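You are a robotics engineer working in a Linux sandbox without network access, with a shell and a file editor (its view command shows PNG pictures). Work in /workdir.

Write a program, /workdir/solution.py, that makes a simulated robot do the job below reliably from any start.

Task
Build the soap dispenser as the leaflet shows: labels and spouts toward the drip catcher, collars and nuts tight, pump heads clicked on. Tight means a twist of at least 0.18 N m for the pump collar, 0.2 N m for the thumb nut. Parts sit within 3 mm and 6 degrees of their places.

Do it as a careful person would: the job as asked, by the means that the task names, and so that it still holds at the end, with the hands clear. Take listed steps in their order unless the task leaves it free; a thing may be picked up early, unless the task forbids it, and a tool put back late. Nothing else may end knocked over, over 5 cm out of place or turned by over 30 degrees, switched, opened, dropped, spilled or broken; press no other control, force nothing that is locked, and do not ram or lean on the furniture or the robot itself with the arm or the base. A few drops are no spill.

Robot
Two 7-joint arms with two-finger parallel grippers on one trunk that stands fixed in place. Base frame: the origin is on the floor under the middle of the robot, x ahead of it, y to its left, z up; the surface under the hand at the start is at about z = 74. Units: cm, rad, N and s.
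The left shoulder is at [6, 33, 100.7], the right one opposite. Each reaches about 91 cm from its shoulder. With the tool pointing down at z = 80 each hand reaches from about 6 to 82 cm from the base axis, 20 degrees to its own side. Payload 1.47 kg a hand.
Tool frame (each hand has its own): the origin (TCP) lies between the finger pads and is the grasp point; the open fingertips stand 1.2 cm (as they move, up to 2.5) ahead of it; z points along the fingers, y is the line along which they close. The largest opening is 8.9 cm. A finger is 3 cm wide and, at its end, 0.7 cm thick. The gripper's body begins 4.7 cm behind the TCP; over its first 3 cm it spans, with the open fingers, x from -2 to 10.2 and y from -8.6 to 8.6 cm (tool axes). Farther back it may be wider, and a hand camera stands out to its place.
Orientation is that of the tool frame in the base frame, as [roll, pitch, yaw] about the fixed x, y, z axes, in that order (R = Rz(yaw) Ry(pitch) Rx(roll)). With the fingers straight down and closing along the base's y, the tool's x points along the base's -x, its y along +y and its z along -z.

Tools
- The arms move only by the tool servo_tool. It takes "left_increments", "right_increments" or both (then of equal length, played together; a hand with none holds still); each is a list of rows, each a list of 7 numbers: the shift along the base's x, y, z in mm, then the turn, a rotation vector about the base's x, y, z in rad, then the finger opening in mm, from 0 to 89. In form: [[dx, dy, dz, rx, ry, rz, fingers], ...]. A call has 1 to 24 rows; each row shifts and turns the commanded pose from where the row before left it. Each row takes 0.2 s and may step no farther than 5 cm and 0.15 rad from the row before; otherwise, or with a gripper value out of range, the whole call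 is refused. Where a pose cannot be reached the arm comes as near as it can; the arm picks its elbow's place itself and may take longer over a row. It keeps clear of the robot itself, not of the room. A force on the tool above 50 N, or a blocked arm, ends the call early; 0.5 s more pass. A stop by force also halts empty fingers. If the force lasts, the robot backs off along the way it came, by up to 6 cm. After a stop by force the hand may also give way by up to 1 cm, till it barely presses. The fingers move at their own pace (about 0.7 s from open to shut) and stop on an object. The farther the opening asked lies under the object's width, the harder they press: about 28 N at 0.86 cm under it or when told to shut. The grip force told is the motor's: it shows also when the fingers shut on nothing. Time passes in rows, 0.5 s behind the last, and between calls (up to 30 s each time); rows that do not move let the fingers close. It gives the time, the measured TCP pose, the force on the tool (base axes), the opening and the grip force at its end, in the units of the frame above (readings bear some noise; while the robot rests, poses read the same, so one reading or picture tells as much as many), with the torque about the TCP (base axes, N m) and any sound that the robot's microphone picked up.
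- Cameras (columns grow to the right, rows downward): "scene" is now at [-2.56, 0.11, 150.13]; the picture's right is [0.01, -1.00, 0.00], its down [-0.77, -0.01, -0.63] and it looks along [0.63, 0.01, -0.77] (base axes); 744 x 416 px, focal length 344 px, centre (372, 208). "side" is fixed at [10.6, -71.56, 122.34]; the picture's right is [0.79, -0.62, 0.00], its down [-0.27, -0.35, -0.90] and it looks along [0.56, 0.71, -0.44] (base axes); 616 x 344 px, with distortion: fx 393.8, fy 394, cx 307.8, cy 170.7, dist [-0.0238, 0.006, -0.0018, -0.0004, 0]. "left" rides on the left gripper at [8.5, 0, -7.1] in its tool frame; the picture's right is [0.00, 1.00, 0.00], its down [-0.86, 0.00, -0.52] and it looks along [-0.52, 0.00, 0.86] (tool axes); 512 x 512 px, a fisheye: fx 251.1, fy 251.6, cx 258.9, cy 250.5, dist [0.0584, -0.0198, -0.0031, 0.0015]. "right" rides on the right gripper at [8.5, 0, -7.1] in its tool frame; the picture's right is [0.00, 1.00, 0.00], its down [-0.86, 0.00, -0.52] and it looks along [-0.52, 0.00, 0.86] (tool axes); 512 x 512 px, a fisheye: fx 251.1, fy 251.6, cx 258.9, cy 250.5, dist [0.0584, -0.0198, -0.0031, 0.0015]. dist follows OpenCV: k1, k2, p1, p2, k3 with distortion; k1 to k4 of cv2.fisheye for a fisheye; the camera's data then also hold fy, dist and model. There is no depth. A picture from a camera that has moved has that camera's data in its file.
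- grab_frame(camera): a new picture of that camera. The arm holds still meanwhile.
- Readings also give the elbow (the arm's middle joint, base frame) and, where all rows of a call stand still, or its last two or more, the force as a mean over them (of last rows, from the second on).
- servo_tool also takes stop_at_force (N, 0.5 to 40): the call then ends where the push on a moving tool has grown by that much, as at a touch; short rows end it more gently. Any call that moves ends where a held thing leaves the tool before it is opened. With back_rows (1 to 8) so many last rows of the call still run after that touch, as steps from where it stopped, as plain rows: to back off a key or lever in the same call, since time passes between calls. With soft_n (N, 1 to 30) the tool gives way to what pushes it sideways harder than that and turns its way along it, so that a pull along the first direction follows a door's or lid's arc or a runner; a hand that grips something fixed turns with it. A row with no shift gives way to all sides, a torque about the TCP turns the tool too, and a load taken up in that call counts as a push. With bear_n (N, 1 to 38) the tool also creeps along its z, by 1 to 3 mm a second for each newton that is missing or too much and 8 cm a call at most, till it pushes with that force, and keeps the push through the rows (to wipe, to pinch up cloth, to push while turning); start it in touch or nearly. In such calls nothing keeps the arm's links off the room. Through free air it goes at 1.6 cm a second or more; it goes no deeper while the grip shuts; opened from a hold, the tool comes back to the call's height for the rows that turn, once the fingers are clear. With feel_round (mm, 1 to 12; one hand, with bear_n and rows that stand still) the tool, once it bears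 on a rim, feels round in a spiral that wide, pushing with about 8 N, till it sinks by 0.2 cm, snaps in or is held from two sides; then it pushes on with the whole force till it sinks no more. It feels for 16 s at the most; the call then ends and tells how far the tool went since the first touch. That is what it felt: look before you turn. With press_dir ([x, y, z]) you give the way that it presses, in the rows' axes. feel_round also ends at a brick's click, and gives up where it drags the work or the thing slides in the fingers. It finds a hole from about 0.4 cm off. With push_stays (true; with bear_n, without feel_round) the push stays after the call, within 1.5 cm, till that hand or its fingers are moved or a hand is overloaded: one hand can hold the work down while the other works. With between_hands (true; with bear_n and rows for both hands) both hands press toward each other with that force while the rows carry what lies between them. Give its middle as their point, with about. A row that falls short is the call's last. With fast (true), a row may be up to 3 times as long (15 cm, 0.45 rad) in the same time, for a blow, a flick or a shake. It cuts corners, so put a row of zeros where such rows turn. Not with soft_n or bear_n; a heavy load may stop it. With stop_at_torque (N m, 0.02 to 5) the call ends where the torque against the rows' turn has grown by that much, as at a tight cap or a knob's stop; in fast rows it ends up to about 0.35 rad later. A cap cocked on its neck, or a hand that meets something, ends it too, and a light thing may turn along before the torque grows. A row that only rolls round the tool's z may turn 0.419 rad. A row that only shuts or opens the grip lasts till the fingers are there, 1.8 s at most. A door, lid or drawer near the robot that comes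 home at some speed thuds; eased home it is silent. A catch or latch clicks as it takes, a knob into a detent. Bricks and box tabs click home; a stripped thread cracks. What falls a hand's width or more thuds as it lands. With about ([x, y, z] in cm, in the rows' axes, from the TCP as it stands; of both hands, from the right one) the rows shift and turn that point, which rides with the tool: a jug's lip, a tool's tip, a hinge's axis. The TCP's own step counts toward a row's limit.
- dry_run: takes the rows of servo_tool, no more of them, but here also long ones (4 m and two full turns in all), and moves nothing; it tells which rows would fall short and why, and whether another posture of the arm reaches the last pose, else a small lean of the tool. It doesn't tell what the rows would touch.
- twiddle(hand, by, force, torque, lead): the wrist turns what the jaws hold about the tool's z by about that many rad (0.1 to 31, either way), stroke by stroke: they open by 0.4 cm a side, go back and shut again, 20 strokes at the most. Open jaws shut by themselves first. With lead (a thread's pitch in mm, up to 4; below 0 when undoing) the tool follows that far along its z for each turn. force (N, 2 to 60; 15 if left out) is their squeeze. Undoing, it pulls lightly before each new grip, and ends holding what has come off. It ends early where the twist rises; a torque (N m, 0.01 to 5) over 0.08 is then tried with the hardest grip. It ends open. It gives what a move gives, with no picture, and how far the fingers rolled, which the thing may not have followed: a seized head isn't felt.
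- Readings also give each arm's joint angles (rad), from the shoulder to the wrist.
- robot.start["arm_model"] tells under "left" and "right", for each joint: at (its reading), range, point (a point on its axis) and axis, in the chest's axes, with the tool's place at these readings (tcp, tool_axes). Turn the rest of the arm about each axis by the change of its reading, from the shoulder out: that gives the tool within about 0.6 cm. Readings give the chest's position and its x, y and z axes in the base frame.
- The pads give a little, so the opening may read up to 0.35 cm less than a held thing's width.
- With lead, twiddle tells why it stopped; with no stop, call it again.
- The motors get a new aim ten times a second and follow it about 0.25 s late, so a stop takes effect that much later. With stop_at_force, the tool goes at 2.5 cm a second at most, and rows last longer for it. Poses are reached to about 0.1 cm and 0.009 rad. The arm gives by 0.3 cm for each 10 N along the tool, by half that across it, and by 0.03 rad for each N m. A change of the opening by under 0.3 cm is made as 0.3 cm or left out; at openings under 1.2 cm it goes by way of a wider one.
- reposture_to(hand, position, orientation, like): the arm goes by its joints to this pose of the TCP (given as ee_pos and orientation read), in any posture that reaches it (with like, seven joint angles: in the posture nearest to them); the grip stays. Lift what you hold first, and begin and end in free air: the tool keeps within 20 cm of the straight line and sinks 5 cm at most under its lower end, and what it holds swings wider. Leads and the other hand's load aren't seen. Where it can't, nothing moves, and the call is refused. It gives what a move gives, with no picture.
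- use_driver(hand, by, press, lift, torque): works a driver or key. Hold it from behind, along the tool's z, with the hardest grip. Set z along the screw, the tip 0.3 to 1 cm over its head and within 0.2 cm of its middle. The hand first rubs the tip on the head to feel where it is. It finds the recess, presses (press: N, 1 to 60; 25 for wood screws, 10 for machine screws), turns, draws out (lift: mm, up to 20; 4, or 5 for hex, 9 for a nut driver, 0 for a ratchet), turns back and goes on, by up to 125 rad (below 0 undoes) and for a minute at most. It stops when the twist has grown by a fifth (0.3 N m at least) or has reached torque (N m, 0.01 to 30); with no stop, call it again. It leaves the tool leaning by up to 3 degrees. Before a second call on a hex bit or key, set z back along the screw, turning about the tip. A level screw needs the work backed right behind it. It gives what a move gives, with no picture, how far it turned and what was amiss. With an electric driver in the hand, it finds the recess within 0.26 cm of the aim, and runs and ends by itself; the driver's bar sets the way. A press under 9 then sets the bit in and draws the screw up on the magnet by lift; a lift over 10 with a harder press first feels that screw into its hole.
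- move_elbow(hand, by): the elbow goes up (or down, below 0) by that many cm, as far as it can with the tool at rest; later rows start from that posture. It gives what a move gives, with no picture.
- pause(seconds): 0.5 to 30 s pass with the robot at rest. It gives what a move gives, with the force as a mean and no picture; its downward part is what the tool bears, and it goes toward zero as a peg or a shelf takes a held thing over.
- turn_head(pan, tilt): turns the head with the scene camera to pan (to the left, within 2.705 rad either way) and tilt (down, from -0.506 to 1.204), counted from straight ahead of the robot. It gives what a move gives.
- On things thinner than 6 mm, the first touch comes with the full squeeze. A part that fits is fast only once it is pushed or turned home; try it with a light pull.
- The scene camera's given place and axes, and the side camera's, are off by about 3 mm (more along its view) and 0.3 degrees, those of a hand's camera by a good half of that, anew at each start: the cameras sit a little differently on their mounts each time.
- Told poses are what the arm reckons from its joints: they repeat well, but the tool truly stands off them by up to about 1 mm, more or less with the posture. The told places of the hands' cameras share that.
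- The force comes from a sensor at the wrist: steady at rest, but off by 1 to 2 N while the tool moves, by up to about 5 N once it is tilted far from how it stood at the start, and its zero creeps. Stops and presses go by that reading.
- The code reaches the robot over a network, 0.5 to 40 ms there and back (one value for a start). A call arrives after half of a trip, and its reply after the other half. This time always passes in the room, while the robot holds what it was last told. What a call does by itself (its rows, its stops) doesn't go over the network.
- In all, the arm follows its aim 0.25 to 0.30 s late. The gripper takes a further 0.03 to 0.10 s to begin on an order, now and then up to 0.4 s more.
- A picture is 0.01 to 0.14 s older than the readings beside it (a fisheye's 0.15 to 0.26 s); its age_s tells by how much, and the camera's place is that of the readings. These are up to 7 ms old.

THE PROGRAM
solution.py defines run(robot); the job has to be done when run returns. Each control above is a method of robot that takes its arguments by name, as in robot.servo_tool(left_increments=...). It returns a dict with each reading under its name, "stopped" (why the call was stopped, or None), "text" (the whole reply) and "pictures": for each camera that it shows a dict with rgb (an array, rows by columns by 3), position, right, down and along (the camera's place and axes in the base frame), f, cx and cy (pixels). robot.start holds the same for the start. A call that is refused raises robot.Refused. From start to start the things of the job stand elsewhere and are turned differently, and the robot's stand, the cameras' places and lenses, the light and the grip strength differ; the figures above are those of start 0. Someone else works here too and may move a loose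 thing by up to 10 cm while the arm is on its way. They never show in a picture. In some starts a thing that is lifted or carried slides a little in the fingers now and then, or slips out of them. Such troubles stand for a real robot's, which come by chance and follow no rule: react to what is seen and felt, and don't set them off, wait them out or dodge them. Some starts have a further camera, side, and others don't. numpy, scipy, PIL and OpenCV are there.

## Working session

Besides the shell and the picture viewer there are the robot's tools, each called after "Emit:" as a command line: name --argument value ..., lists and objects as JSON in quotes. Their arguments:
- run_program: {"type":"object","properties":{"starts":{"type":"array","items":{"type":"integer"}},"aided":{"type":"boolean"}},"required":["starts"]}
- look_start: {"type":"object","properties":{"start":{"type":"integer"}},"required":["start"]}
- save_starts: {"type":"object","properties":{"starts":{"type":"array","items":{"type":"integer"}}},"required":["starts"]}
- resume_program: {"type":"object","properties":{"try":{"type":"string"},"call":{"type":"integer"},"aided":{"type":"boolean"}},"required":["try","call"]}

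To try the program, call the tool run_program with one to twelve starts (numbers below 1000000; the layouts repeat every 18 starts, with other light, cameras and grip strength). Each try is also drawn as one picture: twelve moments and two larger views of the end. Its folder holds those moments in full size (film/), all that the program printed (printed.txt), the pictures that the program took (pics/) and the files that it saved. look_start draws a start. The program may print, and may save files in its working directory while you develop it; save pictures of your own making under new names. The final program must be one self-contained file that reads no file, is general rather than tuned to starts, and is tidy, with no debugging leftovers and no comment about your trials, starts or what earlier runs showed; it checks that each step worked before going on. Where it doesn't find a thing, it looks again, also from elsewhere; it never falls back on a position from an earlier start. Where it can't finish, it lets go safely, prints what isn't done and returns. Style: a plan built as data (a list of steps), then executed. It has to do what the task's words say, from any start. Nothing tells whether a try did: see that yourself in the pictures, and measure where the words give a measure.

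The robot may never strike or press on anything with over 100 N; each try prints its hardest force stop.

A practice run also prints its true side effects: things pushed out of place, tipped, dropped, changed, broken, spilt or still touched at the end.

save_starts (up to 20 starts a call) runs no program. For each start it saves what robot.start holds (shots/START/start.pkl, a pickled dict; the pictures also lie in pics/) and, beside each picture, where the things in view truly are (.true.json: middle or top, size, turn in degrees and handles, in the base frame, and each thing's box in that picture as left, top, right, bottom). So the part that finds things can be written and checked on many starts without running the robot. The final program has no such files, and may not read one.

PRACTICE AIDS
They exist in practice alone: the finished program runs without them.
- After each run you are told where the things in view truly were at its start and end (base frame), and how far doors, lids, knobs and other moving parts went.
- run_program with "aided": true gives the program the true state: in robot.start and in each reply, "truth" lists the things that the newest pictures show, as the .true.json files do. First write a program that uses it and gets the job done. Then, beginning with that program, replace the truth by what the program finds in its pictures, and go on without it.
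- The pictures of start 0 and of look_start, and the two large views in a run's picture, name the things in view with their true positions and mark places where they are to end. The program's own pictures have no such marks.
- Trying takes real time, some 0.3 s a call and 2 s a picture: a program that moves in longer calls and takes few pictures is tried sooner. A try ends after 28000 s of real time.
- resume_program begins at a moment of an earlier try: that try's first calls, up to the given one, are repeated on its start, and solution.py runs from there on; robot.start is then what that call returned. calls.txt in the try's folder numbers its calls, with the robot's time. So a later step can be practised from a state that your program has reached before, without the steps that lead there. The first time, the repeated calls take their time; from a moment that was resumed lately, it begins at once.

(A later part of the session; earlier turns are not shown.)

```bash
cd /workdir && cat src/i_arm.py src/j_job.py
```

```text
# ---------------------------------------------------------------- moving the arms

class Setback(Exception):
    """Something didn't go as meant; the step may be tried again."""


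class Dropped(Setback):
    pass


class FellShort(Setback):
    pass


class Arm:
    def __init__(self, robot, hand, readings):
        self.robot, self.hand, self.readings = robot, hand, readings
        self.mount = np.eye(4)
        self.aim, self.opening = self.pose, min(self.width, WIDE_OPEN)

    @property
    def pose(self):
        rotation = Rotation.from_euler("xyz", self.readings[f"{self.hand}_orientation"]).as_matrix()
        return frame(self.readings[f"{self.hand}_ee_pos"], rotation)

    @property
    def width(self):
        return self.readings[f"{self.hand}_grip_width"]

    @property
    def joints(self):
        return self.readings[f"{self.hand}_joint angles"]

    @property
    def state(self):
        return tool_state(self.aim, outward(self.hand, self.aim[:3, 3]) + SIDE[self.hand] * self.joints[6])

    @property
    def wound_up(self):
        """Whether the upper arm or the forearm has rolled far, which soon runs a joint to its end."""
        return abs(self.joints[2]) > 1.0 or abs(self.joints[4]) > 1.3

    def note(self, reply):
        self.readings.update({key: value for key, value in reply.items() if key != "pictures"})
        return reply

    def play(self, poses, **options):
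        """Play one row for each pose. Tells whether a touch that was asked for ended them."""
        self.heard = ""
        while poses:
            batch, poses = poses[:24], poses[24:]
            rows = [[*map(float, 10 * (new[:3, 3] - old[:3, 3])), *map(float, turn_between(new, old)),
                     10.0 * self.opening] for old, new in zip([self.aim, *batch], batch)]
            reply = self.note(self.robot.servo_tool(**{f"{self.hand}_increments": rows}, **options))
            self.heard += str(reply.get("heard", ""))
            short = "out of reach" in reply["text"]
            self.aim = self.pose if reply["stopped"] or short or "bear_n" in options else batch[-1]
            why = reply["stopped"] or ""
            if "left the tool" in why:
                raise Dropped("it slipped out of the fingers")
            if "as much as was asked" in why or ("feel_round" in options and "its limit" not in why):
                return True
            if why:
                raise Setback(why)
            if short:
                raise FellShort("the arm fell short")
        return False

    def follow(self, states, pace=3.5):
        """Go straight from each tool state to the next, easing in and out, and come to rest."""
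        poses, state = [], self.state
        for end in states:
            span = max(np.linalg.norm(end[:3] - state[:3]) / pace, np.abs(end[3:] - state[3:]).sum() / 0.13)
            if span > 1e-3:
                steps = np.ones(math.ceil(span) + 1)
                steps[[0, -1]] = 0.5
                poses += [in_reach(self.hand, tool_pose(state + share * (end - state)))
                          for share in np.cumsum(steps) / steps.sum()]
                poses.append(poses[-1])
            state = end
        poses += 2 * (poses[-1:] or [self.aim])
        self.play(subdivided(self.aim, poses))
        off = np.linalg.norm(self.pose[:3, 3] - self.aim[:3, 3])
        self.aim = blend(self.aim, self.pose, np.interp(off, (0.08, 0.2), (0.35, 1)))

    def glide(self, *poses, pace=2.5):
        self.follow([tool_state(pose, self.state[3]) for pose in poses], pace)

    def rise(self, height, pace=2.5):
        self.glide(shifted(self.aim, height * UP), pace=pace)

    def lower(self, goal, force, beyond=0.0):
        """Go gently to the goal and so far beyond, unless touching. Gives how far over the goal it ended."""
        way = max(self.aim[2, 3] - goal[2, 3], 0.1)
        left = np.r_[np.arange(way - 0.5, 2.7, -0.5), np.arange(min(way, 2.7), -beyond, -0.15), -beyond]
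        self.play([shifted(blend(goal, self.aim, max(z, 0) / way), min(z, 0) * UP) for z in left],
                  stop_at_force=force)
        return self.pose[2, 3] - goal[2, 3]

    def pull(self, height, force):
        """Go gently up; tells whether something held the hand back."""
        return self.play([shifted(self.aim, z * UP) for z in np.linspace(0, height, math.ceil(height / 0.4) + 1)[1:]],
                         stop_at_force=force)

    def press(self, force, rows=6, **options):
        self.play([self.aim] * rows, bear_n=force, press_dir=[0, 0, -1], **options)

    def unwind(self, pose):
        """Go by the joints to a pose that heads straight ahead, in the arm's plainest posture."""
        way = -SIDE[self.hand] * outward(self.hand, pose[:3, 3])
        with suppress(self.robot.Refused):
            self.note(self.robot.reposture_to(
                hand=self.hand, position=pose[:3, 3].tolist(), like=[way, 0.2, 0.0, 1.7, 0.0, 1.0, way],
                orientation=Rotation.from_matrix(pose[:3, :3]).as_euler("xyz").tolist()))
        self.aim = self.pose

    def grip(self, opening):
        self.opening = opening
        self.play([self.aim] * 3)

    def twiddle(self, **options):
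        """Gives how far the fingers rolled and why they stopped."""
        reply = self.note(self.robot.twiddle(hand=self.hand, **options))
        self.aim, self.opening = self.pose, self.width
        return float(reply.get("fingers rolled", 0)), reply["stopped"] or ""

    def look(self):
        picture = self.robot.grab_frame(camera=self.hand)["pictures"][self.hand]
        return View(picture, self.pose, self.width).remount(self.mount)


def blend(first, second, share):
    return moved(first, share * np.r_[second[:3, 3] - first[:3, 3], turn_between(second, first)])


def subdivided(start, poses):
    """The poses, with more between them wherever a step is too long for one row."""
    out = []
    for old, new in zip([start, *poses], poses):
        count = math.ceil(max(np.linalg.norm(new[:3, 3] - old[:3, 3]) / 4.8,
                              np.linalg.norm(turn_between(new, old)) / 0.145, 1))
        out += [blend(old, new, k / count) for k in range(1, count)] + [new]
    return out


# ---------------------------------------------------------------- doing the work

@dataclass(frozen=True)
class Place:
    """Where a part's foot first comes to rest, in the frame of the dispenser's base."""
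    name: str
    kind: Kind
    x: float
    y: float
    z: float
    on: "Place" = None         # the part it goes onto, if not the base
    sink: float = 0.0          # how much lower it sits once screwed or clicked home
    lead: float = 0.0          # its thread's pitch
    torque: float = 0.0
    push: float = 0.0


@dataclass
class Hold:
    """A thing in a hand."""
    arm: Arm
    thing: Thing
    handling: Handling
    pose: np.ndarray           # in the tool frame
    origin: np.ndarray         # where it was picked up
    clear: float               # the height of the tool at which the thing is free to move sideways


STOCK = (("shampoo", SHAMPOO, 1), ("conditioner", CONDITIONER, 1), ("body wash", BODY_WASH, 1),
         ("lock bar", BAR, 1), ("drip catcher", CATCHER, 1), ("pump tube", TUBE, 3),
         ("thumb nut", NUT, 2), ("pump head", HEAD, 3), ("pump collar", COLLAR, 3))
STATIONS = (("left", 68, 34), ("left", 44, 12), ("right", 60, -30), ("right", 68, -2))
MORE_STATIONS = (("right", 42, -10), ("right", 45, -45), ("right", 75, -35),
                 ("left", 76, 12), ("left", 76, 48), ("left", 46, 46))
PARKED = {hand: tool_pose((42, 46 * SIDE[hand], 106, 0, rad(15), 0)) for hand in HANDS}
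ATTEMPTS = 16


class Builder:
    def __init__(self, robot):
        self.robot, self.world = robot, World()
        readings = {key: value for key, value in robot.start.items() if key != "pictures"}
        self.arms = {hand: Arm(robot, hand, readings) for hand in HANDS}
        self.active = self.hold = self.base = None
        self.built = {}

    # ---- getting about

    def go(self, arm, goal):
        skin, things = hand_skin(round(max(arm.opening, arm.width), 1)), self.world.things
        if self.hold:
            skin = np.vstack([skin, apply(self.hold.pose, self.hold.thing.kind.shape.skin)])
            things = self.world.others(self.hold.thing)
        states = route(arm.hand, arm.state, tool_state(goal, easy_heading(arm.hand, goal[:3, 3])), skin, things)
        if states is None:
            raise Setback("no clear way there")
        arm.follow(states, 3.0 if self.hold else 4.0)

    def unwind(self, arm):
        with suppress(FellShort):
            self.go(arm, PARKED[arm.hand])
        if arm.pose[2, 3] > TABLE + 28:
            arm.unwind(PARKED[arm.hand])

    def travel(self, arm, goal):
        try:
            self.go(arm, goal)
        except FellShort:
            self.unwind(arm)
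            self.go(arm, goal)

    def park(self, arm):
        arm.opening = WIDE_OPEN if arm.aim[2, 3] > 95 else arm.opening
        self.travel(arm, PARKED[arm.hand])

    def use(self, hand):
        arm = self.arms[hand]
        if self.active not in (None, arm):
            self.park(self.active)
        self.active = arm
        if arm.wound_up:
            self.unwind(arm)
        return arm

    def nearer_hand(self, point):
        return min(HANDS, key=lambda hand: np.linalg.norm(point[:2] - SHOULDER[hand][:2])
                   - (8 if self.arms[hand] is self.active else 0))

    def has_room(self, pose):
        return gaps(apply(pose, hand_skin(WIDE_OPEN)), self.world.things).min() >= 2

    # ---- looking

    def look_from(self, hand, pose):
        arm = self.use(hand)
        with suppress(FellShort):
            self.travel(arm, pose)
        if arm.opening < WIDE_OPEN:
            arm.grip(WIDE_OPEN)
        return arm.look()

    def peek(self, eye, hand=None, swing=0.0):
        """A picture from as near to this point as the hand gets with room to spare."""
        hand = hand or self.nearer_hand(eye)
        reach = np.linalg.norm(eye[:2] - SHOULDER[hand][:2])
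        lean = 0.0 if swing else np.interp(reach, (35, 60, 80), np.radians((12, 26, 32)))
        pose = tool_pose((0, 0, 0, outward(hand, eye) + swing, lean, 0))
        pose = in_reach(hand, shifted(pose, eye - pose[:3, :3] @ CAMERA))
        while not self.has_room(pose):
            pose = in_reach(hand, shifted(pose, (-1, 0, 1)))
        return self.look_from(hand, pose)

    def look_round(self, stations):
        return [(hand, self.peek(np.array([x, y, 114.0]), hand)) for hand, x, y in stations]

    def survey(self):
        """Find the base, true up the hands' cameras on it, and find all the parts."""
        for arm in self.arms.values():
            self.park(arm)
        self.robot.turn_head(pan=0.05, tilt=0.88)
        scene = View(self.robot.grab_frame(camera="scene")["pictures"]["scene"])
        seen = [(hand, arm.look()) for hand, arm in self.arms.items()] + self.look_round(STATIONS)
        world, stations = self.world, list(MORE_STATIONS)

        def discover(name, kind, count, area=BENCH, yaws=None):
            while not world.discover(name, kind, count, [scene, *(view for _, view in seen)], area, yaws):
                if not stations:
                    return False
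                seen.extend(self.look_round([stations.pop(0) for _ in range(3)]))
            return True

        facing_robot = np.radians(np.arange(-45, 45.1, 1.5))
        if not discover("base", BASE, 1, yaws=facing_robot):
            raise Setback("the base isn't to be seen")
        self.base = world.of(BASE)[0]
        discover("leaflet", LEAFLET, 1, around(shifted(self.base.pose, (22, 0, 0)), 22), facing_robot)
        close = [(hand, self.peek(apply(self.base.pose, (-3.5, 0, height)) + out * heading(
                     outward(hand, self.base.pose[:3, 3]) + swing), hand, swing))
                 for hand in ("right", "left")
                 for swing, out, height in ((0, 0, 30), (rad(-75), 0, 26), (rad(75), 0, 26))]
        self.base.pose, mounts = calibrate(self.base.pose, close)
        seen += close
        for hand, view in seen:
            self.arms[hand].mount = mounts[hand]
            view.remount(mounts[hand])
        discover("tray", TRAY, 1)
        for name, kind, count in STOCK:
            if kind in SMALL and world.of(TRAY):
                world.discover(name, kind, count, [view for _, view in seen], around(world.of(TRAY)[0].pose, 15))
            if not discover(name, kind, count):
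                raise Setback(f"a {name} isn't to be seen")
        first, last = max(((a.pose, b.pose) for a in world.of(TUBE) for b in world.of(TUBE)), key=lambda p: apart(*p))
        middle, row = (first + last)[:3, 3] / 2, (first - last)[:3, 3]
        world.things.append(Thing("rack", RACK, upright(*middle[:2], TABLE, bearing(row) + math.pi / 2), False))
        for kind in BOTTLES:
            world.read_label(world.of(kind)[0], [scene, *(view for _, view in seen)])

    def seek(self, thing):
        """Look for a thing that isn't where it was: round that place, round the best guess, then everywhere."""
        last_known, views = thing.pose, []
        for half in (24, 10):
            guess = thing.pose
            views += [self.peek(np.array([*guess[:2, 3] + offset, TABLE + 32]))
                      for offset in ((6, 0), (-8, 12), (-8, -12))]
            found = self.world.refind(thing, views[-3:], around(guess, half))
            if found and (not thing.heaped or apart(thing.pose, guess) < 8):
                return
            if thing.pose is guess:
                break
        views += [view for _, view in self.look_round(STATIONS + MORE_STATIONS)]
        if not self.world.refind(thing, views, BENCH):
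            thing.pose = last_known
            raise Setback(f"the {thing.name} isn't to be seen")

    def find_label(self, thing):
        """Look at a bottle from one side after another; tells whether it is plain where its label is."""
        middle, options = thing.pose[:3, 3] + 5 * UP, []
        for way in np.radians(np.arange(0, 360, 22.5)):
            eye = middle + 17 * heading(yaw_of(thing.pose) + way) + 21 * UP
            sides = self.world.sides_in_sight(thing, eye)
            for hand in HANDS:
                cost, pose = viewpoint(hand, eye, middle)
                if cost < 8 and self.has_room(pose):
                    options.append((sides, cost, hand, pose))
        views, wanted = [], np.array([1.5, 1, 1, 1])
        while options and len(views) < 6:
            gains = [sides @ wanted - 0.15 * cost + 0.2 * (self.arms[hand] is self.active)
                     for sides, cost, hand, _ in options]
            sides, _, hand, pose = options.pop(np.argmax(gains))
            views.append(self.look_from(hand, pose))
            if self.world.missing(thing, views[-1]):
                thing.sure = False
                raise Setback(f"the {thing.name} has been moved")
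            if self.world.read_label(thing, views):
< truncated lines 342-350 >
... pose = self.world.check(thing, view)
            if mark > STILL_THERE and apart(pose, thing.pose) < 0.8:
                return pose
            if dx is not None:
                view = self.peek(thing.pose[:3, 3] + (dx, dy, thing.kind.shape.height + 17))
        thing.sure = False
        raise Setback(f"the {thing.name} didn't stay where it was put")

    # ---- picking up and setting down

    def grasp(self, thing, leg):
        arm, handling, planned = self.use(leg.hand), leg.handling, thing.pose
        rough, way = handling.rough or thing.pose[2, 2] < 0.99, way_out(planned @ leg.grasp)
        thing.tried.append(leg)
        arm.opening = handling.opening
        self.travel(arm, shifted(planned @ leg.grasp, HOVER * way))
        view = arm.look()
        self.world.pin(thing, view)
        self.world.watch(view, thing)
        expected, tool = thing.pose, thing.pose @ leg.grasp
        if (not thing.sure or apart(expected, planned) > 1 or turn_between(expected, planned)[2] ** 2 > 0.03
                or np.isinf(crowding(tool, HOVER, handling.opening, self.world.others(thing)))):
            raise Setback("things have moved")

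        def require(fine, trouble):
            thing.sure = fine
            if not fine:
                raise Setback(trouble)

        def shows_within(distance):
            return rough or (self.world.pin(thing, arm.look(), 0.01) and apart(thing.pose, expected) < distance)

        arm.glide(shifted(tool, (HOVER - 1) * way))
        require(arm.lower(tool, 6) < 0.35, "the fingers met something on the way down")
        require(shows_within(0.5), "it has been moved")
        arm.grip(0)
        require(abs(arm.width - handling.width) < 0.25 + 0.1 * handling.width * rough, "the fingers didn't shut on it")
        require(shows_within(0.8), "it doesn't sit right in the fingers")
        self.hold = Hold(arm, thing, handling, inverse(arm.pose) @ thing.pose, thing.pose, tool[2, 3] + HOVER)

    def pick(self, thing, leg):
        self.grasp(thing, leg)
        self.hold.arm.rise(HOVER, pace=1.5)
        self.hold.pose = self.hold.pose @ leg.handling.sag(leg.grasp)

    def follow_slide(self, view):
        """Take note if the held thing has slid down in the fingers; gives by how much."""
        hold = self.hold
        slide = sinking(hold.thing.kind, view.tool @ hold.pose, view)
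        slide *= slide > 0.25
        hold.thing.pose = shifted(view.tool @ hold.pose, -slide * UP)
        hold.pose = inverse(view.tool) @ hold.thing.pose
        return slide

    def stand_off(self, entry):
        """A pose near the entry from which the camera sees the seat past the held thing."""
        hold, handling = self.hold, self.hold.handling
        skin = np.vstack([hand_skin(handling.width), apply(hold.pose, hold.thing.kind.shape.skin)])
        back = -handling.standoff * heading(tool_state(entry, 0)[3])
        for shift in (back, back + 2 * UP, back / 2, back + 5 * UP):
            pose = shifted(entry, shift)
            if (np.isfinite(strain(hold.arm.hand, pose))
                    and gaps(apply(pose, skin), self.world.others(hold.thing)).min() > 1):
                return pose
        return entry

    def feel_for_seat(self, tool, spread):
        """Search round a spot where the held thing has come to rest too high; gives how high it ends."""
        arm, thing = self.hold.arm, self.hold.thing
        if not thing.part.period:
            arm.press(8, 3, feel_round=3)
            return arm.lower(shifted(arm.pose, (tool - arm.pose)[2, 3] * UP), 4, 0.3)
        for way in np.radians((0, 180, 90, 270, 45, 225, 135, 315)):
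            spot, over = shifted(tool, spread * heading(yaw_of(self.base.pose) + way)), (arm.pose - tool)[2, 3]
            arm.play([shifted(arm.pose, 0.6 * UP)] + 3 * [shifted(spot, (over + 0.6) * UP)], stop_at_force=5)
            over = arm.lower(spot, 5, 0.9)
            if over <= self.hold.handling.slack:
                break
        return over

    def set_down(self, goal, height, bed=None):
        """Bring the held thing down from this height onto its goal, which lies on the bed if one is given."""
        hold, arm = self.hold, self.hold.arm
        slack, beyond = (hold.handling.slack, 0.9) if bed else (1.3, 1.5)
        for spread in (0.17, 0.32):
            self.travel(arm, self.stand_off(shifted(goal @ inverse(hold.pose), height * UP)))
            view = arm.look()
            self.follow_slide(view)
            tool = (self.world.shift_of(bed, view) if bed else np.eye(4)) @ goal @ inverse(hold.pose)
            self.travel(arm, shifted(tool, height * UP))
            hold.clear = tool[2, 3] + height
            over = arm.lower(tool, 5, beyond)
            if slack < over < slack + 1.2:
                slide = self.follow_slide(arm.look())
                over, tool = over - slide, shifted(tool, slide * UP)
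            if over > slack and bed:
                over = self.feel_for_seat(tool, spread)
            if 0.3 - beyond < over <= slack:
                return
            arm.rise(height - over)
        raise Setback(f"the {hold.thing.name} doesn't go down to its seat")

    def let_go(self, pose):
        """Open the hand, lift it clear and see that the thing stays at the pose."""
        arm, thing, opening = self.hold.arm, self.hold.thing, self.hold.handling.opening
        self.hold = None
        thing.settle(pose)
        arm.grip(opening)
        self.back_off(arm)
        thing.pose = self.confirm(thing, arm.look())

    def back_off(self, arm):
        arm.glide(shifted(arm.aim, 2 * UP), leaned_out(arm.hand, shifted(arm.aim, HOVER * UP)), pace=2)

    def move_aside(self, thing, leg):
        self.pick(thing, leg)
        self.set_down(leg.goal, 4)
        thing.tried = []
        self.let_go(leg.goal)

    def recover(self, setback):
        """Leave the hand empty and clear, ready for another go."""
        hold, arm = self.hold, self.active
        if hold and isinstance(setback, Dropped):
            self.hold, hold.thing.sure = None, False
            hold.thing.pose = upright(*(arm.pose @ hold.pose)[:2, 3], TABLE)
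        elif hold and not arm.pull(max(0.5, hold.clear - arm.pose[2, 3]), 8):
            self.set_down(hold.origin, HOVER)
            self.let_go(hold.origin)
            return
        elif hold:
            self.hold, hold.thing.sure = None, False
        if arm and arm.opening == 0:
            arm.grip(arm.width + 1.5)
        if arm and gaps(apply(arm.aim, hand_skin(round(arm.opening, 1))), self.world.things).min() < 2:
            self.back_off(arm)

    def persist(self, action):
        """Repeat the action till it says that it is done, recovering from each setback."""
        setback = None
        for _ in range(ATTEMPTS):
            try:
                if setback:
                    self.recover(setback)
                setback = None
                if action():
                    return
            except Setback as error:
                print(f"  again: {error}")
                setback = error
        raise setback or Setback("too many attempts")

    # ---- the steps

    def goal(self, place):
        return self.base.pose @ upright(place.x, place.y, place.z)

    def loose_parts(self, kind):
        """The parts of this kind that are still to be built in, with all loose things found again."""
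        for thing in self.world.things:
            if thing.loose and not thing.sure:
                self.seek(thing)
        parts = [thing for thing in self.world.of(kind) if thing.loose]
        for thing in parts:
            if thing.kind in BOTTLES and not thing.faced and not self.find_label(thing):
                leg = Planner(thing, self.world.others(thing)).aside()
                if leg:
                    self.move_aside(thing, leg)
                raise Setback(f"the label of the {thing.name} wasn't to be seen")
        return parts

    def make_room(self, thing, goal):
        """Set a loose thing aside, if the loose things are what keeps the hands off this one or off its goal."""
        def distance(other):
            return min(apart(other.pose, thing.pose), apart(other.pose, goal)) - other.radius - thing.radius

        def possible_without(gone):
            return Planner(thing, [other for other in others if other not in gone]).toward(goal)

        others = sorted(self.world.others(thing), key=distance)
        near = [other for other in others if other.loose and distance(other) < 10]
        if possible_without(near):
            for other in sorted(near, key=lambda other: not possible_without([other])):
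                leg = Planner(other, self.world.others(other), avoid=thing).aside()
                if leg:
                    return self.move_aside(other, leg)
        thing.sure = False
        raise Setback(f"no hand gets at the {thing.name}")

    def keep_in_reach(self, place, earlier):
        """Set a part aside now if the earlier places, once filled, would shut it in."""
        thing, goal = self.loose_parts(place.kind)[0], self.goal(place)
        then = [other for other in self.world.others(thing) if other.kind not in {p.kind for p in earlier}]
        if Planner(thing, then + [Thing(p.name, p.kind, self.goal(p)) for p in earlier]).toward(goal):
            return True
        leg = Planner(thing, self.world.others(thing)).aside()
        if leg:
            self.move_aside(thing, leg)
        else:
            self.make_room(thing, goal)
        return False

    def put(self, place):
        """Move a part one leg toward its place; tells whether it is there."""
        goal, parts = self.goal(place), self.loose_parts(place.kind)
        legs = [(leg, thing) for thing in parts if (leg := Planner(thing, self.world.others(thing)).toward(goal))]
        if not legs:
            self.make_room(parts[0], goal)
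            return False
        leg, thing = min(legs, key=lambda option: option[0].cost)
        if not leg.last:
            self.move_aside(thing, leg)
            return False
        self.pick(thing, leg)
        self.set_down(leg.goal, leg.handling.entry, self.built.get(place.on, self.base))
        if place.push:
            self.click_on(place)
        sunk = -place.sink * UP * bool(place.push)
        self.let_go(shifted(leg.goal, sunk))
        if thing.kind in BOTTLES:
            thing.faced = False
            if not self.find_label(thing) or abs(wrap(yaw_of(thing.pose) - yaw_of(goal))) > rad(45):
                raise Setback(f"the label of the {thing.name} doesn't face the drip catcher")
        thing.pose = upright(*goal[:3, 3] + sunk, yaw_of(thing.pose))
        thing.loose, self.built[place] = False, thing
        return True

    def recheck(self, place):
        """See that a part which lies loosely in its seat hasn't been jolted out of it, else put it back."""
        if place not in self.built:
            self.put(place)
            return False
        thing, goal = self.built[place], self.goal(place)
        for offset in ((-8, 0, 22), (-6, 7, 22)):
            mark, _, pose = self.world.check(thing, self.peek(goal[:3, 3] + offset))
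            if mark > SEEN and apart(pose, goal) < 0.35:
                return True
        del self.built[place]
        thing.loose, thing.sure = True, False
        raise Setback(f"the {place.name} has left its seat")

    def aim_spout(self, place):
        """Turn a clicked-on head till its spout points at the drip catcher."""
        thing, goal = self.built[place], shifted(self.goal(place), -place.sink * UP)
        if abs(wrap(yaw_of(thing.pose) - yaw_of(goal))) < rad(3):
            return True
        leg = Planner(thing, self.world.others(thing)).direct(goal[None])
        if not leg:
            raise Setback(f"no hand gets at the {place.name}")
        self.grasp(thing, leg)
        self.hold.arm.glide(upright(*thing.pose[:3, 3], yaw_of(goal)) @ inverse(self.hold.pose), pace=0.5)
        self.let_go(goal)
        return False

    def click_on(self, place):
        arm, home = self.hold.arm, self.goal(place)[2, 3] - place.sink
        for force in (place.push, place.push + 6):
            arm.press(force)
            if "snap" in arm.heard or "click" in arm.heard or (arm.pose @ self.hold.pose)[2, 3] < home + 0.1:
                return
        raise Setback(f"the {place.name} doesn't click on")

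    def tighten(self, place):
        """Screw down a part that rests on its thread, till the twist asked for."""
        thing, opening = self.built[place], HANDLING[place.kind].opening
        needed = 2 * math.pi * place.sink / place.lead
        hand = min(HANDS, key=lambda hand: from_above(hand, thing, 0)[2, 2] - 1e-5 * (self.arms[hand] is self.active))
        arm, yaw = self.use(hand), outward(hand, thing.pose[:3, 3])
        arm.opening = opening
        self.travel(arm, from_above(hand, thing, yaw, HOVER))
        thing.pose = self.confirm(thing, arm.look())
        arm, arm.opening = self.use(hand), opening
        self.travel(arm, from_above(hand, thing, yaw, 4))
        if arm.lower(from_above(hand, thing, yaw), 6) > 0.35:
            raise Setback("the fingers met something on the way down")

        def screw(by, **options):
            rolled, why = arm.twiddle(by=by, lead=math.copysign(10 * place.lead, by), **options)
            thing.screwed = max(0.0, thing.screwed + math.copysign(rolled, by))
            thing.pose[2, 3] = self.goal(place)[2, 3] - place.sink * min(1.0, thing.screwed / needed)
            return why

        spell = 4.2 if arm.aim[2, 2] > -math.cos(rad(1.2)) else 15      # a leaning hand drifts off the axis
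        for _ in range(math.ceil(2 * needed / spell)):
            why = screw(spell, torque=place.torque)
            if why:
                break
            arm.glide(from_above(hand, thing, arm.state[3]), pace=0.5)
        if "torque" not in why:
            raise Setback(f"the {place.name} doesn't come tight: {why or 'it turns freely'}")
        if thing.screwed < 0.75 * needed:
            screw(-min(thing.screwed + 1, 30))
            arm.opening = 0
            arm.lower(from_above(hand, thing, arm.state[3]), 3)
            raise Setback(f"the {place.name} went on askew")
        self.back_off(arm)
        thing.pose = shifted(self.goal(place), -place.sink * UP)
        self.confirm(thing, arm.look())
        return True

    def stand_clear(self):
        """Put down what is held, as well as can be, and take both hands away."""
        for action in (lambda: self.recover(Setback()), lambda: self.active and self.park(self.active)):
            try:
                action()
            except (Setback, self.robot.Refused) as error:
                print(f"  while clearing: {error}")
                if self.hold:
                    arm, self.hold = self.hold.arm, None
                    arm.lower(shifted(arm.aim, (TABLE + 2 - arm.aim[2, 3]) * UP), 4)
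                    arm.grip(arm.width + 1.5)
                    self.back_off(arm)
```

```bash
cd /workdir && cat src/f_hand.py src/h_plan.py src/k_main.py
```

```text
# ---------------------------------------------------------------- the hands

HANDS = ("left", "right")
SIDE = {"left": 1, "right": -1}
SHOULDER = {hand: np.array([6.0, 33.0 * SIDE[hand], 100.7]) for hand in HANDS}
FINGERS_DOWN = np.diag([1.0, -1.0, -1.0])
CAMERA = np.array([8.5, 0.0, -7.1])
WIDE_OPEN = 8.9
LEAST_REACH = 0.7
MOST_ACROSS = 28.0         # how far a hand may go over to the side where the other one waits


def tool_pose(state):
    """From x, y, z, the heading of the camera's side, and the fingers' lean that way and to its left."""
    x, y, z, yaw, ahead, aside = state
    return frame((x, y, z), turn(UP * yaw) @ turn((aside, -ahead, 0)) @ FINGERS_DOWN)


def tool_state(pose, near):
    """The inverse of tool_pose, with the heading wound up to lie nearest to the given one."""
    lean = math.acos(np.clip(-pose[2, 2], -1, 1)) * heading(bearing(pose[:3, 2]))
    yaw = near + wrap(yaw_of(turn(np.cross(UP, lean)) @ pose[:3, :3]) - near)
    return np.array([*pose[:3, 3], yaw, lean @ heading(yaw), lean @ heading(yaw + math.pi / 2)])


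def outward(hand, point):
    return bearing(np.subtract(point[:2], SHOULDER[hand][:2]))


def easy_heading(hand, point):
    """The heading that leaves the wrist the most room to roll either way."""
    return outward(hand, point) - SIDE[hand] * rad(20)


def spare_reach(hand, poses):
    axis = poses[..., :3, 2]
    flange = poses[..., :3, 3] - 24.68 * axis - SHOULDER[hand]
    along = (flange * axis).sum(-1)
    return 64.89 - np.hypot(along, np.linalg.norm(flange - along[..., None] * axis, axis=-1) - 7.6)


def elbow_room(poses):
    """How far the fingers and the hand's camera stay outside the robot's own space."""
    points = np.stack([poses[..., :2, 3], poses[..., :2, 3] + poses[..., :2, :3] @ CAMERA])
    shoulder = np.hypot(points[..., 0] - SHOULDER["left"][0], np.abs(points[..., 1]) - SHOULDER["left"][1])
    return np.minimum(shoulder - 20.5, points[..., 0] - 19).min(0)


def strain(hand, poses):
    """What these poses cost the arm in stretch, roll and a straight wrist; infinite if out of bounds."""
    x, y, z = np.moveaxis(poses[..., :3, 3] - SHOULDER[hand], -1, 0)
    way, out = np.arctan2(y, x), np.hypot(x, y)
    roll = wrap(np.arctan2(poses[..., 0, 1], -poses[..., 1, 1]) - way + SIDE[hand] * rad(20))
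    lean = np.arcsin(np.clip((poses[..., 0, 2] * x + poses[..., 1, 2] * y) / out, -1, 1))
    aside = np.abs(poses[..., 1, 2] * x - poses[..., 0, 2] * y) / out
    wrist = out + 1j * z + (24.68j - 7.6) * np.exp(1j * lean)
    span = np.abs(wrist)
    bend = np.angle(wrist) - np.arccos(np.clip((344 + span ** 2) / (70.2 * span), -1, 1)) + rad(77) - lean
    spare, room = spare_reach(hand, poses), elbow_room(poses)
    cost = ((roll / 2.2) ** 4 + 0.1 * roll ** 2 + 0.3 * np.maximum(2.2 - spare, 0) ** 2
            + 0.8 * np.minimum(np.arctan2(aside + 0.05, bend), 1.4) ** 2 + 3 * aside ** 2
            + 0.08 * np.maximum(5 - room, 0) ** 2)
    flange = poses[..., :3, 3] - 24.68 * poses[..., :3, 2]
    across = np.maximum(-SIDE[hand] * poses[..., 1, 3] + 4, -SIDE[hand] * flange[..., 1])
    possible = ((spare > LEAST_REACH) & (np.abs(roll) < rad(135)) & (span > 17) & (room > 0)
                & (flange[..., 2] - 7.6 * np.sin(lean) > TABLE + 14) & (across < MOST_ACROSS))
    return np.where(possible, cost, np.inf)


def in_reach(hand, pose):
    """The pose, brought toward the shoulder or away from the robot as far as the arm needs."""
    while spare_reach(hand, pose) < LEAST_REACH:
        pose = shifted(pose, -0.2 * heading(outward(hand, pose[:3, 3])))
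    while elbow_room(pose) < 0:
        pose = shifted(pose, (0.2, 0, 0))
    return pose


def leaned_out(hand, pose):
    """The pose, leaned about its TCP as far as the arm needs to reach it."""
    swing = np.cross(heading(outward(hand, pose[:3, 3])), UP)
    for angle in np.radians(np.arange(0, 30, 0.5)):
        leaned = moved(pose, np.r_[0, 0, 0, angle * swing])
        if spare_reach(hand, leaned) >= LEAST_REACH:
            break
    return in_reach(hand, leaned)


def viewpoint(hand, eye, target):
    """The cost of putting the hand's camera at the eye with the target in plain view, and the pose for it."""
    poses = np.array([tool_pose((0, 0, 0, outward(hand, eye) + rad(swing), rad(lean), 0))
                      for swing in range(-105, 106, 15) for lean in (0, 10, 20, 30)])
    poses[:, :3, 3] = eye - poses[:, :3, :3] @ CAMERA
    x, y, z = ((target - eye) @ poses[:, :3, :3]).T
    off_centre = ((np.arctan2(x, z) + rad(10)) / rad(22)) ** 2 + (np.arctan2(y, z) / rad(42)) ** 2
    costs = strain(hand, poses) + off_centre ** 2
    return costs.min(), poses[costs.argmin()]


@cache
def hand_skin(opening):
    """Points all over the fingers, the gripper, its camera and the wrist, in the tool frame."""
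    fingers = np.vstack([box_points(*box, 0.8 if i == 0 else 1.2) for i, box in enumerate(finger_boxes(opening))])
    rest = [((-2, -5.05, -7.7), (2, 5.05, -4.7), 1.4), ((-3.8, -5.2, -17), (3.8, 5.2, -7.7), 1.7),
            ((6.3, -2.1, -9.5), (10.3, 2.1, -4.7), 1.4), ((3, -2, -14), (10, 2, -8), 2.0),
            ((-5.5, -5.5, -30), (5.5, 5.5, -17), 3.0)]
    return np.vstack([fingers, fingers * (1, -1, 1), *(box_points(*box) for box in rest)])


HOVER = 7.0


@dataclass(frozen=True)
class Handling:
    """How a part is held and set in its place."""
    width: float               # between the pads
    opening: float             # on the way in and out
    tips: float                # height of the fingertips over the part's foot
    entry: float               # the straight way down to its seat
    slack: float               # how far over its seat it may come to rest
    standoff: float            # how far the hand stands back to see the seat
    turns: tuple = (0,)        # turns of the part that are as good as none (degrees)
    headings: tuple = (0, 180)
    leans: tuple = (0, 5, 10, 15, 20, 25, 30)
    points: tuple = ((0, 0),)
    slants: tuple = (0,)       # leans along the line of the grip, which tip the part
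    droop: float = 0.0         # how far it tips when it hangs from one wall
    rough: bool = False        # the part shifts as the fingers shut, so that its pose in them is known only roughly

    def grasp(self, point, yaw, lean, slant):
        back = 1.05 * np.clip(lean / rad(30), -1, 1)
        height = self.tips + (1.5 - abs(back)) * abs(math.sin(lean)) + self.width / 2 * abs(math.sin(slant))
        tool = tool_pose((*point, height, yaw, lean, slant))
        return shifted(tool, -tool[:3, :3] @ (-back, 0, fingertip(self.width)))

    def sag(self, grasp):
        """How the part tips about the fingertips, in its own frame, once it hangs from them."""
        pivot = np.array([grasp[0, 3], 0, self.tips + 0.4])
        tilt = turn((0, -rad(self.droop) * np.sign(pivot[0]), 0))
        return frame(pivot - tilt @ pivot, tilt)

    @cached_property
    def grasps(self):
        """Tool poses in the part's frame, how little each is liked, and whether it is slanted."""
        options = [(point, *np.radians(angles)) for point in self.points
                   for angles in product(self.headings, self.leans, self.slants)]
        return (np.array([self.grasp(*option) for option in options]),
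                np.array([2 * lean ** 2 + (y / 10) ** 2 + 20 * abs(slant) for (_, y), _, lean, slant in options]),
                np.array([slant != 0 for *_, slant in options]))


ALL_ROUND = tuple(range(0, 360, 15))
HANDLING = {
    CATCHER: Handling(0.3, 2.5, 0.8, 3.0, 0.3, 4.0, (0, 180), (90, 270), (0, 8, 16),
                      ((-1.87, 0), (1.87, 0)), droop=4.5),
    **dict.fromkeys(BOTTLES, Handling(2.46, 4.4, 9.5, 3.6, 0.5, 7.0, (0,), tuple(range(0, 360, 10)),
                                      (0, 8, 16, 24, 32, 40, 46, 52))),
    TUBE: Handling(1.38, 3.2, 10.05, 11.0, 0.4, 3.0, ALL_ROUND, ALL_ROUND, (15, 22, 28, 35)),
    COLLAR: Handling(3.19, 4.5, 0.3, 5.8, 0.55, 4.0, ALL_ROUND, ALL_ROUND),
    BAR: Handling(4.99, 6.3, 0.15, 7.0, 0.5, 3.0, (0, 180), (90, 270), (0, 8, 16, 25),
                  tuple((0, y) for y in (-10, -7, -3.5, 0, 3.5, 7, 10)), (0, -3, 3, -6, 6)),
    NUT: Handling(2.56, 4.0, 0.25, 2.4, 0.5, 3.5, ALL_ROUND, ALL_ROUND, (0, 5, 10, 15, 20, 25, 30, 35)),
    HEAD: Handling(2.39, 4.0, 0.5, 2.6, 0.9, 3.5, (0,), (-20, -10, 0, 10, 20)),
    **{FALLEN[bottle]: Handling(5.35, 7.0, 1.5, 4.0, 0.6, 3.0, (), (0, 180), (0, 35, 45, 55), ((1.0, 0),))
       for bottle in BOTTLES},
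    FALLEN[TUBE]: Handling(1.38, 3.2, 0.15, 11.0, 0.5, 3.0, ALL_ROUND, (0, 180), (-18, -10, 0, 35, 45),
                           ((5.3, 0),)),
}
LAST_RESORTS = {
    CATCHER: (replace(HANDLING[CATCHER], leans=(0, 16), slants=(-12, 12, -18, 18), droop=0, slack=0.5, rough=True),),
    **dict.fromkeys((FALLEN[bottle] for bottle in BOTTLES), (
        Handling(5.35, 7.0, 2.4, 4.0, 0.6, 3.0, (), (0, 180), (0, 15, 30, 45), ((-3.9, 0), (-2, 0), (0, 0), (2.5, 0)),
                 rough=True),
        Handling(2.46, 4.4, 1.5, 4.0, 0.6, 3.0, (), (0, 180), (0,), ((6.1, 0),), (0, -15, 15, -30, 30),
                 rough=True))),
}


# ---------------------------------------------------------------- planning

@dataclass(frozen=True, eq=False)
class Leg:
    """One pick and place: the hand, its pose in the part's frame, and where the part goes."""
    cost: float
    hand: str
    handling: Handling
    grasp: np.ndarray
    goal: np.ndarray
    last: bool


def way_out(tool):
    """The direction along the finger pads that is nearest to straight up."""
    way = UP - tool[2, 1] * tool[:3, 1]
    return way / np.linalg.norm(way)


def crowding(tool, rise, opening, things):
    """How tight it is for the hand at this pose and on the way up from it; infinite if it would touch."""
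    skin = apply(tool, hand_skin(opening))
    room = gaps(np.vstack([skin + z * way_out(tool) for z in np.linspace(0, rise, 4)]), things)
    return np.inf if room.min() < 0.05 else (np.maximum(1.2 - room[1:], 0) ** 2).sum()


def strains(poses, grasps, rise):
    """By hand, pose of the part and grasp."""
    tools = poses[:, None] @ grasps
    return np.array([np.maximum(strain(hand, tools), strain(hand, shifted(tools, rise * UP))) for hand in HANDS])


class Planner:
    """Chooses how to move one thing among the others."""

    def __init__(self, thing, others, avoid=None, handling=None):
        self.thing, self.others, self.avoid, self.handling = thing, others, avoid, handling or HANDLING[thing.kind]
        self.grasps, self.dislike, slanted = self.handling.grasps
        self.carried = np.array([inverse(self.handling.sag(grasp)) @ grasp for grasp in self.grasps])
        self.unfit = np.where(slanted & (not self.handling.rough), np.inf, 0)
        self.pick = strains(thing.pose[None], self.grasps, HOVER) + self.dislike
        for leg in thing.tried:
            self.pick[HANDS.index(leg.hand), 0] += np.linalg.norm(self.grasps - leg.grasp, axis=(1, 2)) < 0.7
        self.pick_room = cache(lambda grasp: self.room(thing.pose, self.grasps[grasp], HOVER))

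    def room(self, pose, grasp, rise):
        return crowding(pose @ grasp, rise, self.handling.opening, self.others)

    def cheapest(self, costs, poses, rise, last):
        best, tried = None, 0
        for index in np.argsort(costs, axis=None):
            hand, pose, grasp = np.unravel_index(index, costs.shape)
            cost = costs[hand, pose, grasp]
            if cost >= (best.cost if best else np.inf) or tried > (60 if best else 600):
                break
            cost += self.pick_room(grasp)
            if cost < (best.cost if best else np.inf):
                cost, tried = cost + self.room(poses[pose], self.carried[grasp], rise), tried + 1
                if cost < (best.cost if best else np.inf):
                    best = Leg(cost, HANDS[hand], self.handling, self.grasps[grasp], poses[pose], last)
        return best

    def direct(self, goals):
        swing = np.array([0.05 * (turn_between(goal, self.thing.pose) ** 2).sum() for goal in goals])
        rise = self.handling.entry
        costs = self.pick + strains(goals, self.carried, rise) + swing[:, None] + self.unfit
        return self.cheapest(costs, goals, rise, True)

    def free_spots(self, standing=False):
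        """Poses on the open table where the thing could be set down, or stood up, and what each costs."""
        thing, poses, costs = self.thing, [], []
        kind = thing.part if standing else thing.kind
        outline = kind.shape.skin[::3]
        for x, y, _ in grid((35, 62, -42, 55), 5, 0).reshape(-1, 3):
            for yaw in np.arange(0, math.pi if kind.period == math.pi else 2 * math.pi, math.pi / 6):
                pose = upright(x, y, TABLE, yaw)
                points = apply(pose, outline)
                room = np.array([points[:, 0].min() - 24] + [
                    min(solid.gap(apply(inverse(other.pose), points)).min() for solid in other.kind.shape.solids[:2])
                    - (9 if other is self.avoid else 4 if other.kind.shape.height > 4 else 0)
                    for other in self.others if apart(other.pose, pose) < 12 + other.radius + thing.radius])
                if room.min() > 1.5:
                    poses.append(pose @ kind.attitude @ inverse(thing.kind.attitude))
                    costs.append((np.maximum(5 - room, 0) ** 2).sum() / 10 + 0.02 * apart(pose, thing.pose))
        return np.reshape(poses, (-1, 4, 4)), np.array(costs)

    def aside(self, goals=None, standing=False):
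        """A leg to a free spot; with goals, to one from which a second leg reaches them."""
        poses, costs = self.free_spots(standing)
        if self.thing.kind is TUBE or not len(poses):
            return None
        rest = strains(poses, self.carried, HOVER)
        if goals is not None:
            put = strains(goals, self.carried, self.handling.entry) + self.dislike + self.unfit
            onward = np.full(put.shape, np.inf)
            for index in np.argsort(put, axis=None)[:min(200, np.isfinite(put).sum())]:
                at = np.unravel_index(index, put.shape)
                onward[at] = put[at] + self.room(goals[at[1]], self.carried[at[2]], self.handling.entry)
            costs = costs + (rest + onward.min(1, keepdims=True, initial=np.inf)).min((0, 2))
        return self.cheapest(self.pick + rest + costs[:, None] + 2, poses, HOVER, False)

    def toward(self, goal):
        """The next leg that brings the thing toward its goal, or None.

        A thing that rests on others goes to the open table first, and a fallen bottle is stood up there.
        """
        thing = self.thing
        if self.handling.turns:
            goals = np.array([goal @ upright(0, 0, 0, rad(angle)) for angle in self.handling.turns])
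            goals = goals @ inverse(thing.kind.attitude)
            leg = self.direct(goals)
        else:
            goals, leg = self.free_spots(standing=True)[0], self.aside(standing=True)
        if not leg or thing.heaped or leg.cost > (9 if thing.kind.standing else 6):
            detour = self.aside(goals)
            if detour and (not leg or thing.heaped or detour.cost < leg.cost):
                leg = detour
        for handling in LAST_RESORTS.get(thing.kind, ()):
            planner = Planner(thing, self.others, handling=handling)
            leg = leg or (handling.turns and planner.direct(goals)) or planner.aside()
        return leg


def from_above(hand, thing, yaw, rise=0.0):
    """The tool pose for screwing a ring, or so far over it: as upright as the arm can reach it."""
    handling = HANDLING[thing.kind]
    pads, grip = fingertip(handling.width) - 0.6, thing.pose[:3, 3] + (handling.tips + 0.7 + rise) * UP
    pose = leaned_out(hand, tool_pose((*grip + pads * UP, yaw, 0, 0)))
    return shifted(pose, (grip - apply(pose, (0, 0, pads))) * (1, 1, 0))


def way_between(hand, start, end):
    """Tool poses about 1.5 cm apart from one tool state to another, all within reach."""
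    count = math.ceil(max(np.linalg.norm(end[:3] - start[:3]) / 1.5, np.linalg.norm(end[3:] - start[3:]) / 0.1, 1))
    return [in_reach(hand, tool_pose(state)) for state in np.linspace(start, end, count + 1)[1:]]


def route(hand, start, end, skin, things):
    """The lowest way up, across and down between two tool states that keeps the skin clear, or None.

    Gives the states at its corners. Near its ends it may pass as close to things as the ends do.
    """
    def room(pose):
        return gaps(apply(pose, skin), things)

    ends = [(pose, room(pose)) for pose in map(tool_pose, (start, end))]

    def clear(pose, margin):
        need = np.minimum(*(there + margin / 8 * apart(pose, at) for at, there in ends))
        return (room(pose) > np.minimum(need, margin) - 0.25).all()

    lowest = max(start[2], end[2])
    for margin, height, back in product((1.6, 0.7), np.arange(lowest, max(lowest, 109) + 0.1, 2.0), (0, 10)):
        tops = [np.r_[state[0] - back * (state[0] > 50), state[1], height, state[3:]] for state in (start, end)]
        states = [start, *tops, end]
        if all(room(tool_pose(top)).min() > 0.1 for top in tops) and all(
                clear(pose, margin) for a, b in zip(states, states[1:]) for pose in way_between(hand, a, b)):
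            return states[1:]
    return None


# ---------------------------------------------------------------- the plan

@dataclass(frozen=True)
class Step:
    title: str
    action: object
    arguments: tuple


def make_plan():
    """The leaflet's steps in their order. The base, its first, already stands on the table."""
    rows = (("shampoo", SHAMPOO, PITCH), ("conditioner", CONDITIONER, 0.0), ("body wash", BODY_WASH, -PITCH))
    catcher = Place("drip catcher", CATCHER, WELL_X, 0, POCKET_FLOOR)
    bottles = [Place(f"{name} bottle", kind, 0, y, POCKET_FLOOR) for name, kind, y in rows]
    tubes = [Place(f"{name} tube", TUBE, 0, y, 2.7, bottle) for (name, _, y), bottle in zip(rows, bottles)]
    collars = [Place(f"{name} collar", COLLAR, 0, y, 11.6, tube, sink=0.6, lead=0.3, torque=0.25)
               for (name, _, y), tube in zip(rows, tubes)]
    bar = Place("lock bar", BAR, 0, 0, 10.55)
    nuts = [Place(f"{side} thumb nut", NUT, 0, SIDE[side] * POST_Y, 12.0, sink=0.6, lead=0.1, torque=0.28)
            for side in ("right", "left")]
    heads = [Place(f"{name} head", HEAD, 0, y, 15.5, tube, sink=0.55, push=22)
             for (name, _, y), tube in zip(rows, tubes)]
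    places = [catcher, *bottles, *tubes, *collars, bar, *nuts, *heads]

    plan = [Step(f"keep the {place.name} in reach", Builder.keep_in_reach, (place, places[:places.index(place)]))
            for place in (bar, *bottles[1:])]
    for place in places:
        plan.append(Step(f"put the {place.name} in place", Builder.put, (place,)))
        if place.push:
            plan.append(Step(f"aim the spout of the {place.name}", Builder.aim_spout, (place,)))
        if place.torque:
            plan.append(Step(f"tighten the {place.name}", Builder.tighten, (place,)))
        if place is bottles[-1]:
            plan.append(Step(f"see that the {catcher.name} is still seated", Builder.recheck, (catcher,)))
    return plan


def run(robot):
    builder, plan, done = Builder(robot), make_plan(), 0
    try:
        builder.survey()
        for step in plan:
            print(step.title)
            builder.persist(lambda: step.action(builder, *step.arguments))
            done += 1
    except (Setback, robot.Refused) as error:
        print(f"Stopped: {error}")
    builder.stand_clear()
    print("The dispenser is built." if done == len(plan) else
          "Not done: " + "; ".join(step.title for step in plan[done:]))
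```

Emit:
resume_program --try "026_start13" --call 391

```text
start 13: the program ran to its end; ended at 863 s after 11 calls; force stops 0; side effects: none; picture: runs/028_start13/film.png
truly, at the start (base frame, cm): shampoo bottle middle [46.4, 35.7, 79.5], turned 32.0 degrees; pump tube middle [78.3, -13.7, 81.3], turned 86.0 degrees; conditioner bottle middle [77.4, 36.3, 79.5], turned -85.0 degrees; pump tube middle [77.9, -19.2, 81.3], turned 86.0 degrees; body wash bottle middle [72.4, 26.2, 79.5], turned -100.0 degrees; pump tube middle [77.6, -24.7, 81.3], turned 86.0 degrees; lock bar middle [63.6, 36.2, 74.4], turned -92.0 degrees; drip catcher middle [44.8, 23.3, 74.8], turned -180.0 degrees; pump collar middle [63.0, -23.0, 75.2], turned 80.0 degrees; pump head middle [54.1, -21.5, 75.4], turned -100.0 degrees; pump collar middle [61.9, -29.3, 75.2], turned 80.0 degrees; pump head middle [53.0, -27.8, 75.4], turned -100.0 degrees; pump collar middle [60.8, -35.7, 75.2], turned 80.0 degrees; pump head middle [51.9, -34.1, 75.4], turned -100.0 degrees; thumb nut middle [58.9, -41.1, 75.1], turned 80.0 degrees; thumb nut middle [51.0, -39.7, 75.1], turned 80.0 degrees
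truly, at the end (base frame, cm): shampoo bottle middle [25.7, 4.2, 76.7], turned 55.0 degrees; pump tube middle [78.3, -13.7, 81.3], turned 86.0 degrees; conditioner bottle middle [64.9, 5.0, 80.7], turned -89.0 degrees; pump tube middle [77.9, -19.2, 81.3], turned 86.0 degrees; body wash bottle middle [65.7, -2.0, 82.7], turned -99.0 degrees; pump tube middle [77.6, -24.7, 81.3], turned 86.0 degrees; lock bar middle [63.6, 36.2, 74.4], turned -92.0 degrees; drip catcher middle [54.4, 4.7, 75.6], turned 90.0 degrees; pump collar middle [63.0, -23.0, 75.2], turned 80.0 degrees; pump head middle [54.1, -21.5, 75.4], turned -100.0 degrees; pump collar middle [61.9, -29.3, 75.2], turned 80.0 degrees; pump head middle [53.0, -27.8, 75.4], turned -100.0 degrees; pump collar middle [60.8, -35.7, 75.2], turned 80.0 degrees; pump head middle [51.9, -34.1, 75.4], turned -100.0 degrees; thumb nut middle [58.9, -41.1, 75.1], turned 80.0 degrees; thumb nut middle [51.0, -39.7, 75.1], turned 80.0 degrees
up right hand would fall short: row 1, 2, 3, 4, 5, 6, 7, 8, 9, 10 (row 1: joint 1 at its end (1 is at the shoulder); short by 0.5 cm and 0.0 rad; no clea
out every row is in reach
back every row is in reach
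ahead right hand would fall short: row 1, 2, 3, 4, 5, 6, 7, 8, 9, 10 (row 1: joint 1 at its end (1 is at the shoulder); short by 0.9 cm and 0.0 rad; no clea
inward right hand would fall short: row 1, 2, 3, 4, 5, 6, 7, 8, 9, 10 (row 1: joint 1 at its end (1 is at the shoulder); short by 0.9 cm and 0.0 rad; no clea
upout every row is in reach
upback every row is in reach
858.1 [3.1, -1.2, -1.6, 1.0, -1.3, 1.8, 0.6] [33.8, -30.0, 110.91] [65.04, -2.44, 95.17] ['right hand out of reach, approached as far as the arm can: row 1']
858.9 [3.1, -1.2, -1.6, 0.9, -1.3, 1.8, 0.6] [33.72, -29.9, 111.11] [65.04, -2.49, 95.68] ['right hand out of reach, approached as far as the arm can: row 1 (row 1: joint 1 at its end (1 is at the shoul', "right joints allow a turn about the tool's z of: [2.443, -3.665]"]
861.8 [1.8, -1.4, -1.1, 2.2, -1.1, 1.8, 0.6] [16.49, -59.71, 108.6] [46.99, -32.49, 95.67] ["right joints allow a turn about the tool's z of: [3.142, -3.665]"]
863.1 [1.8, -1.3, -1.0, 2.0, -1.0, 1.9, 0.6] [17.3, -57.9, 112.49] [47.02, -32.47, 103.69] ["right joints allow a turn about the tool's z of: [3.142, -3.84]"]
```

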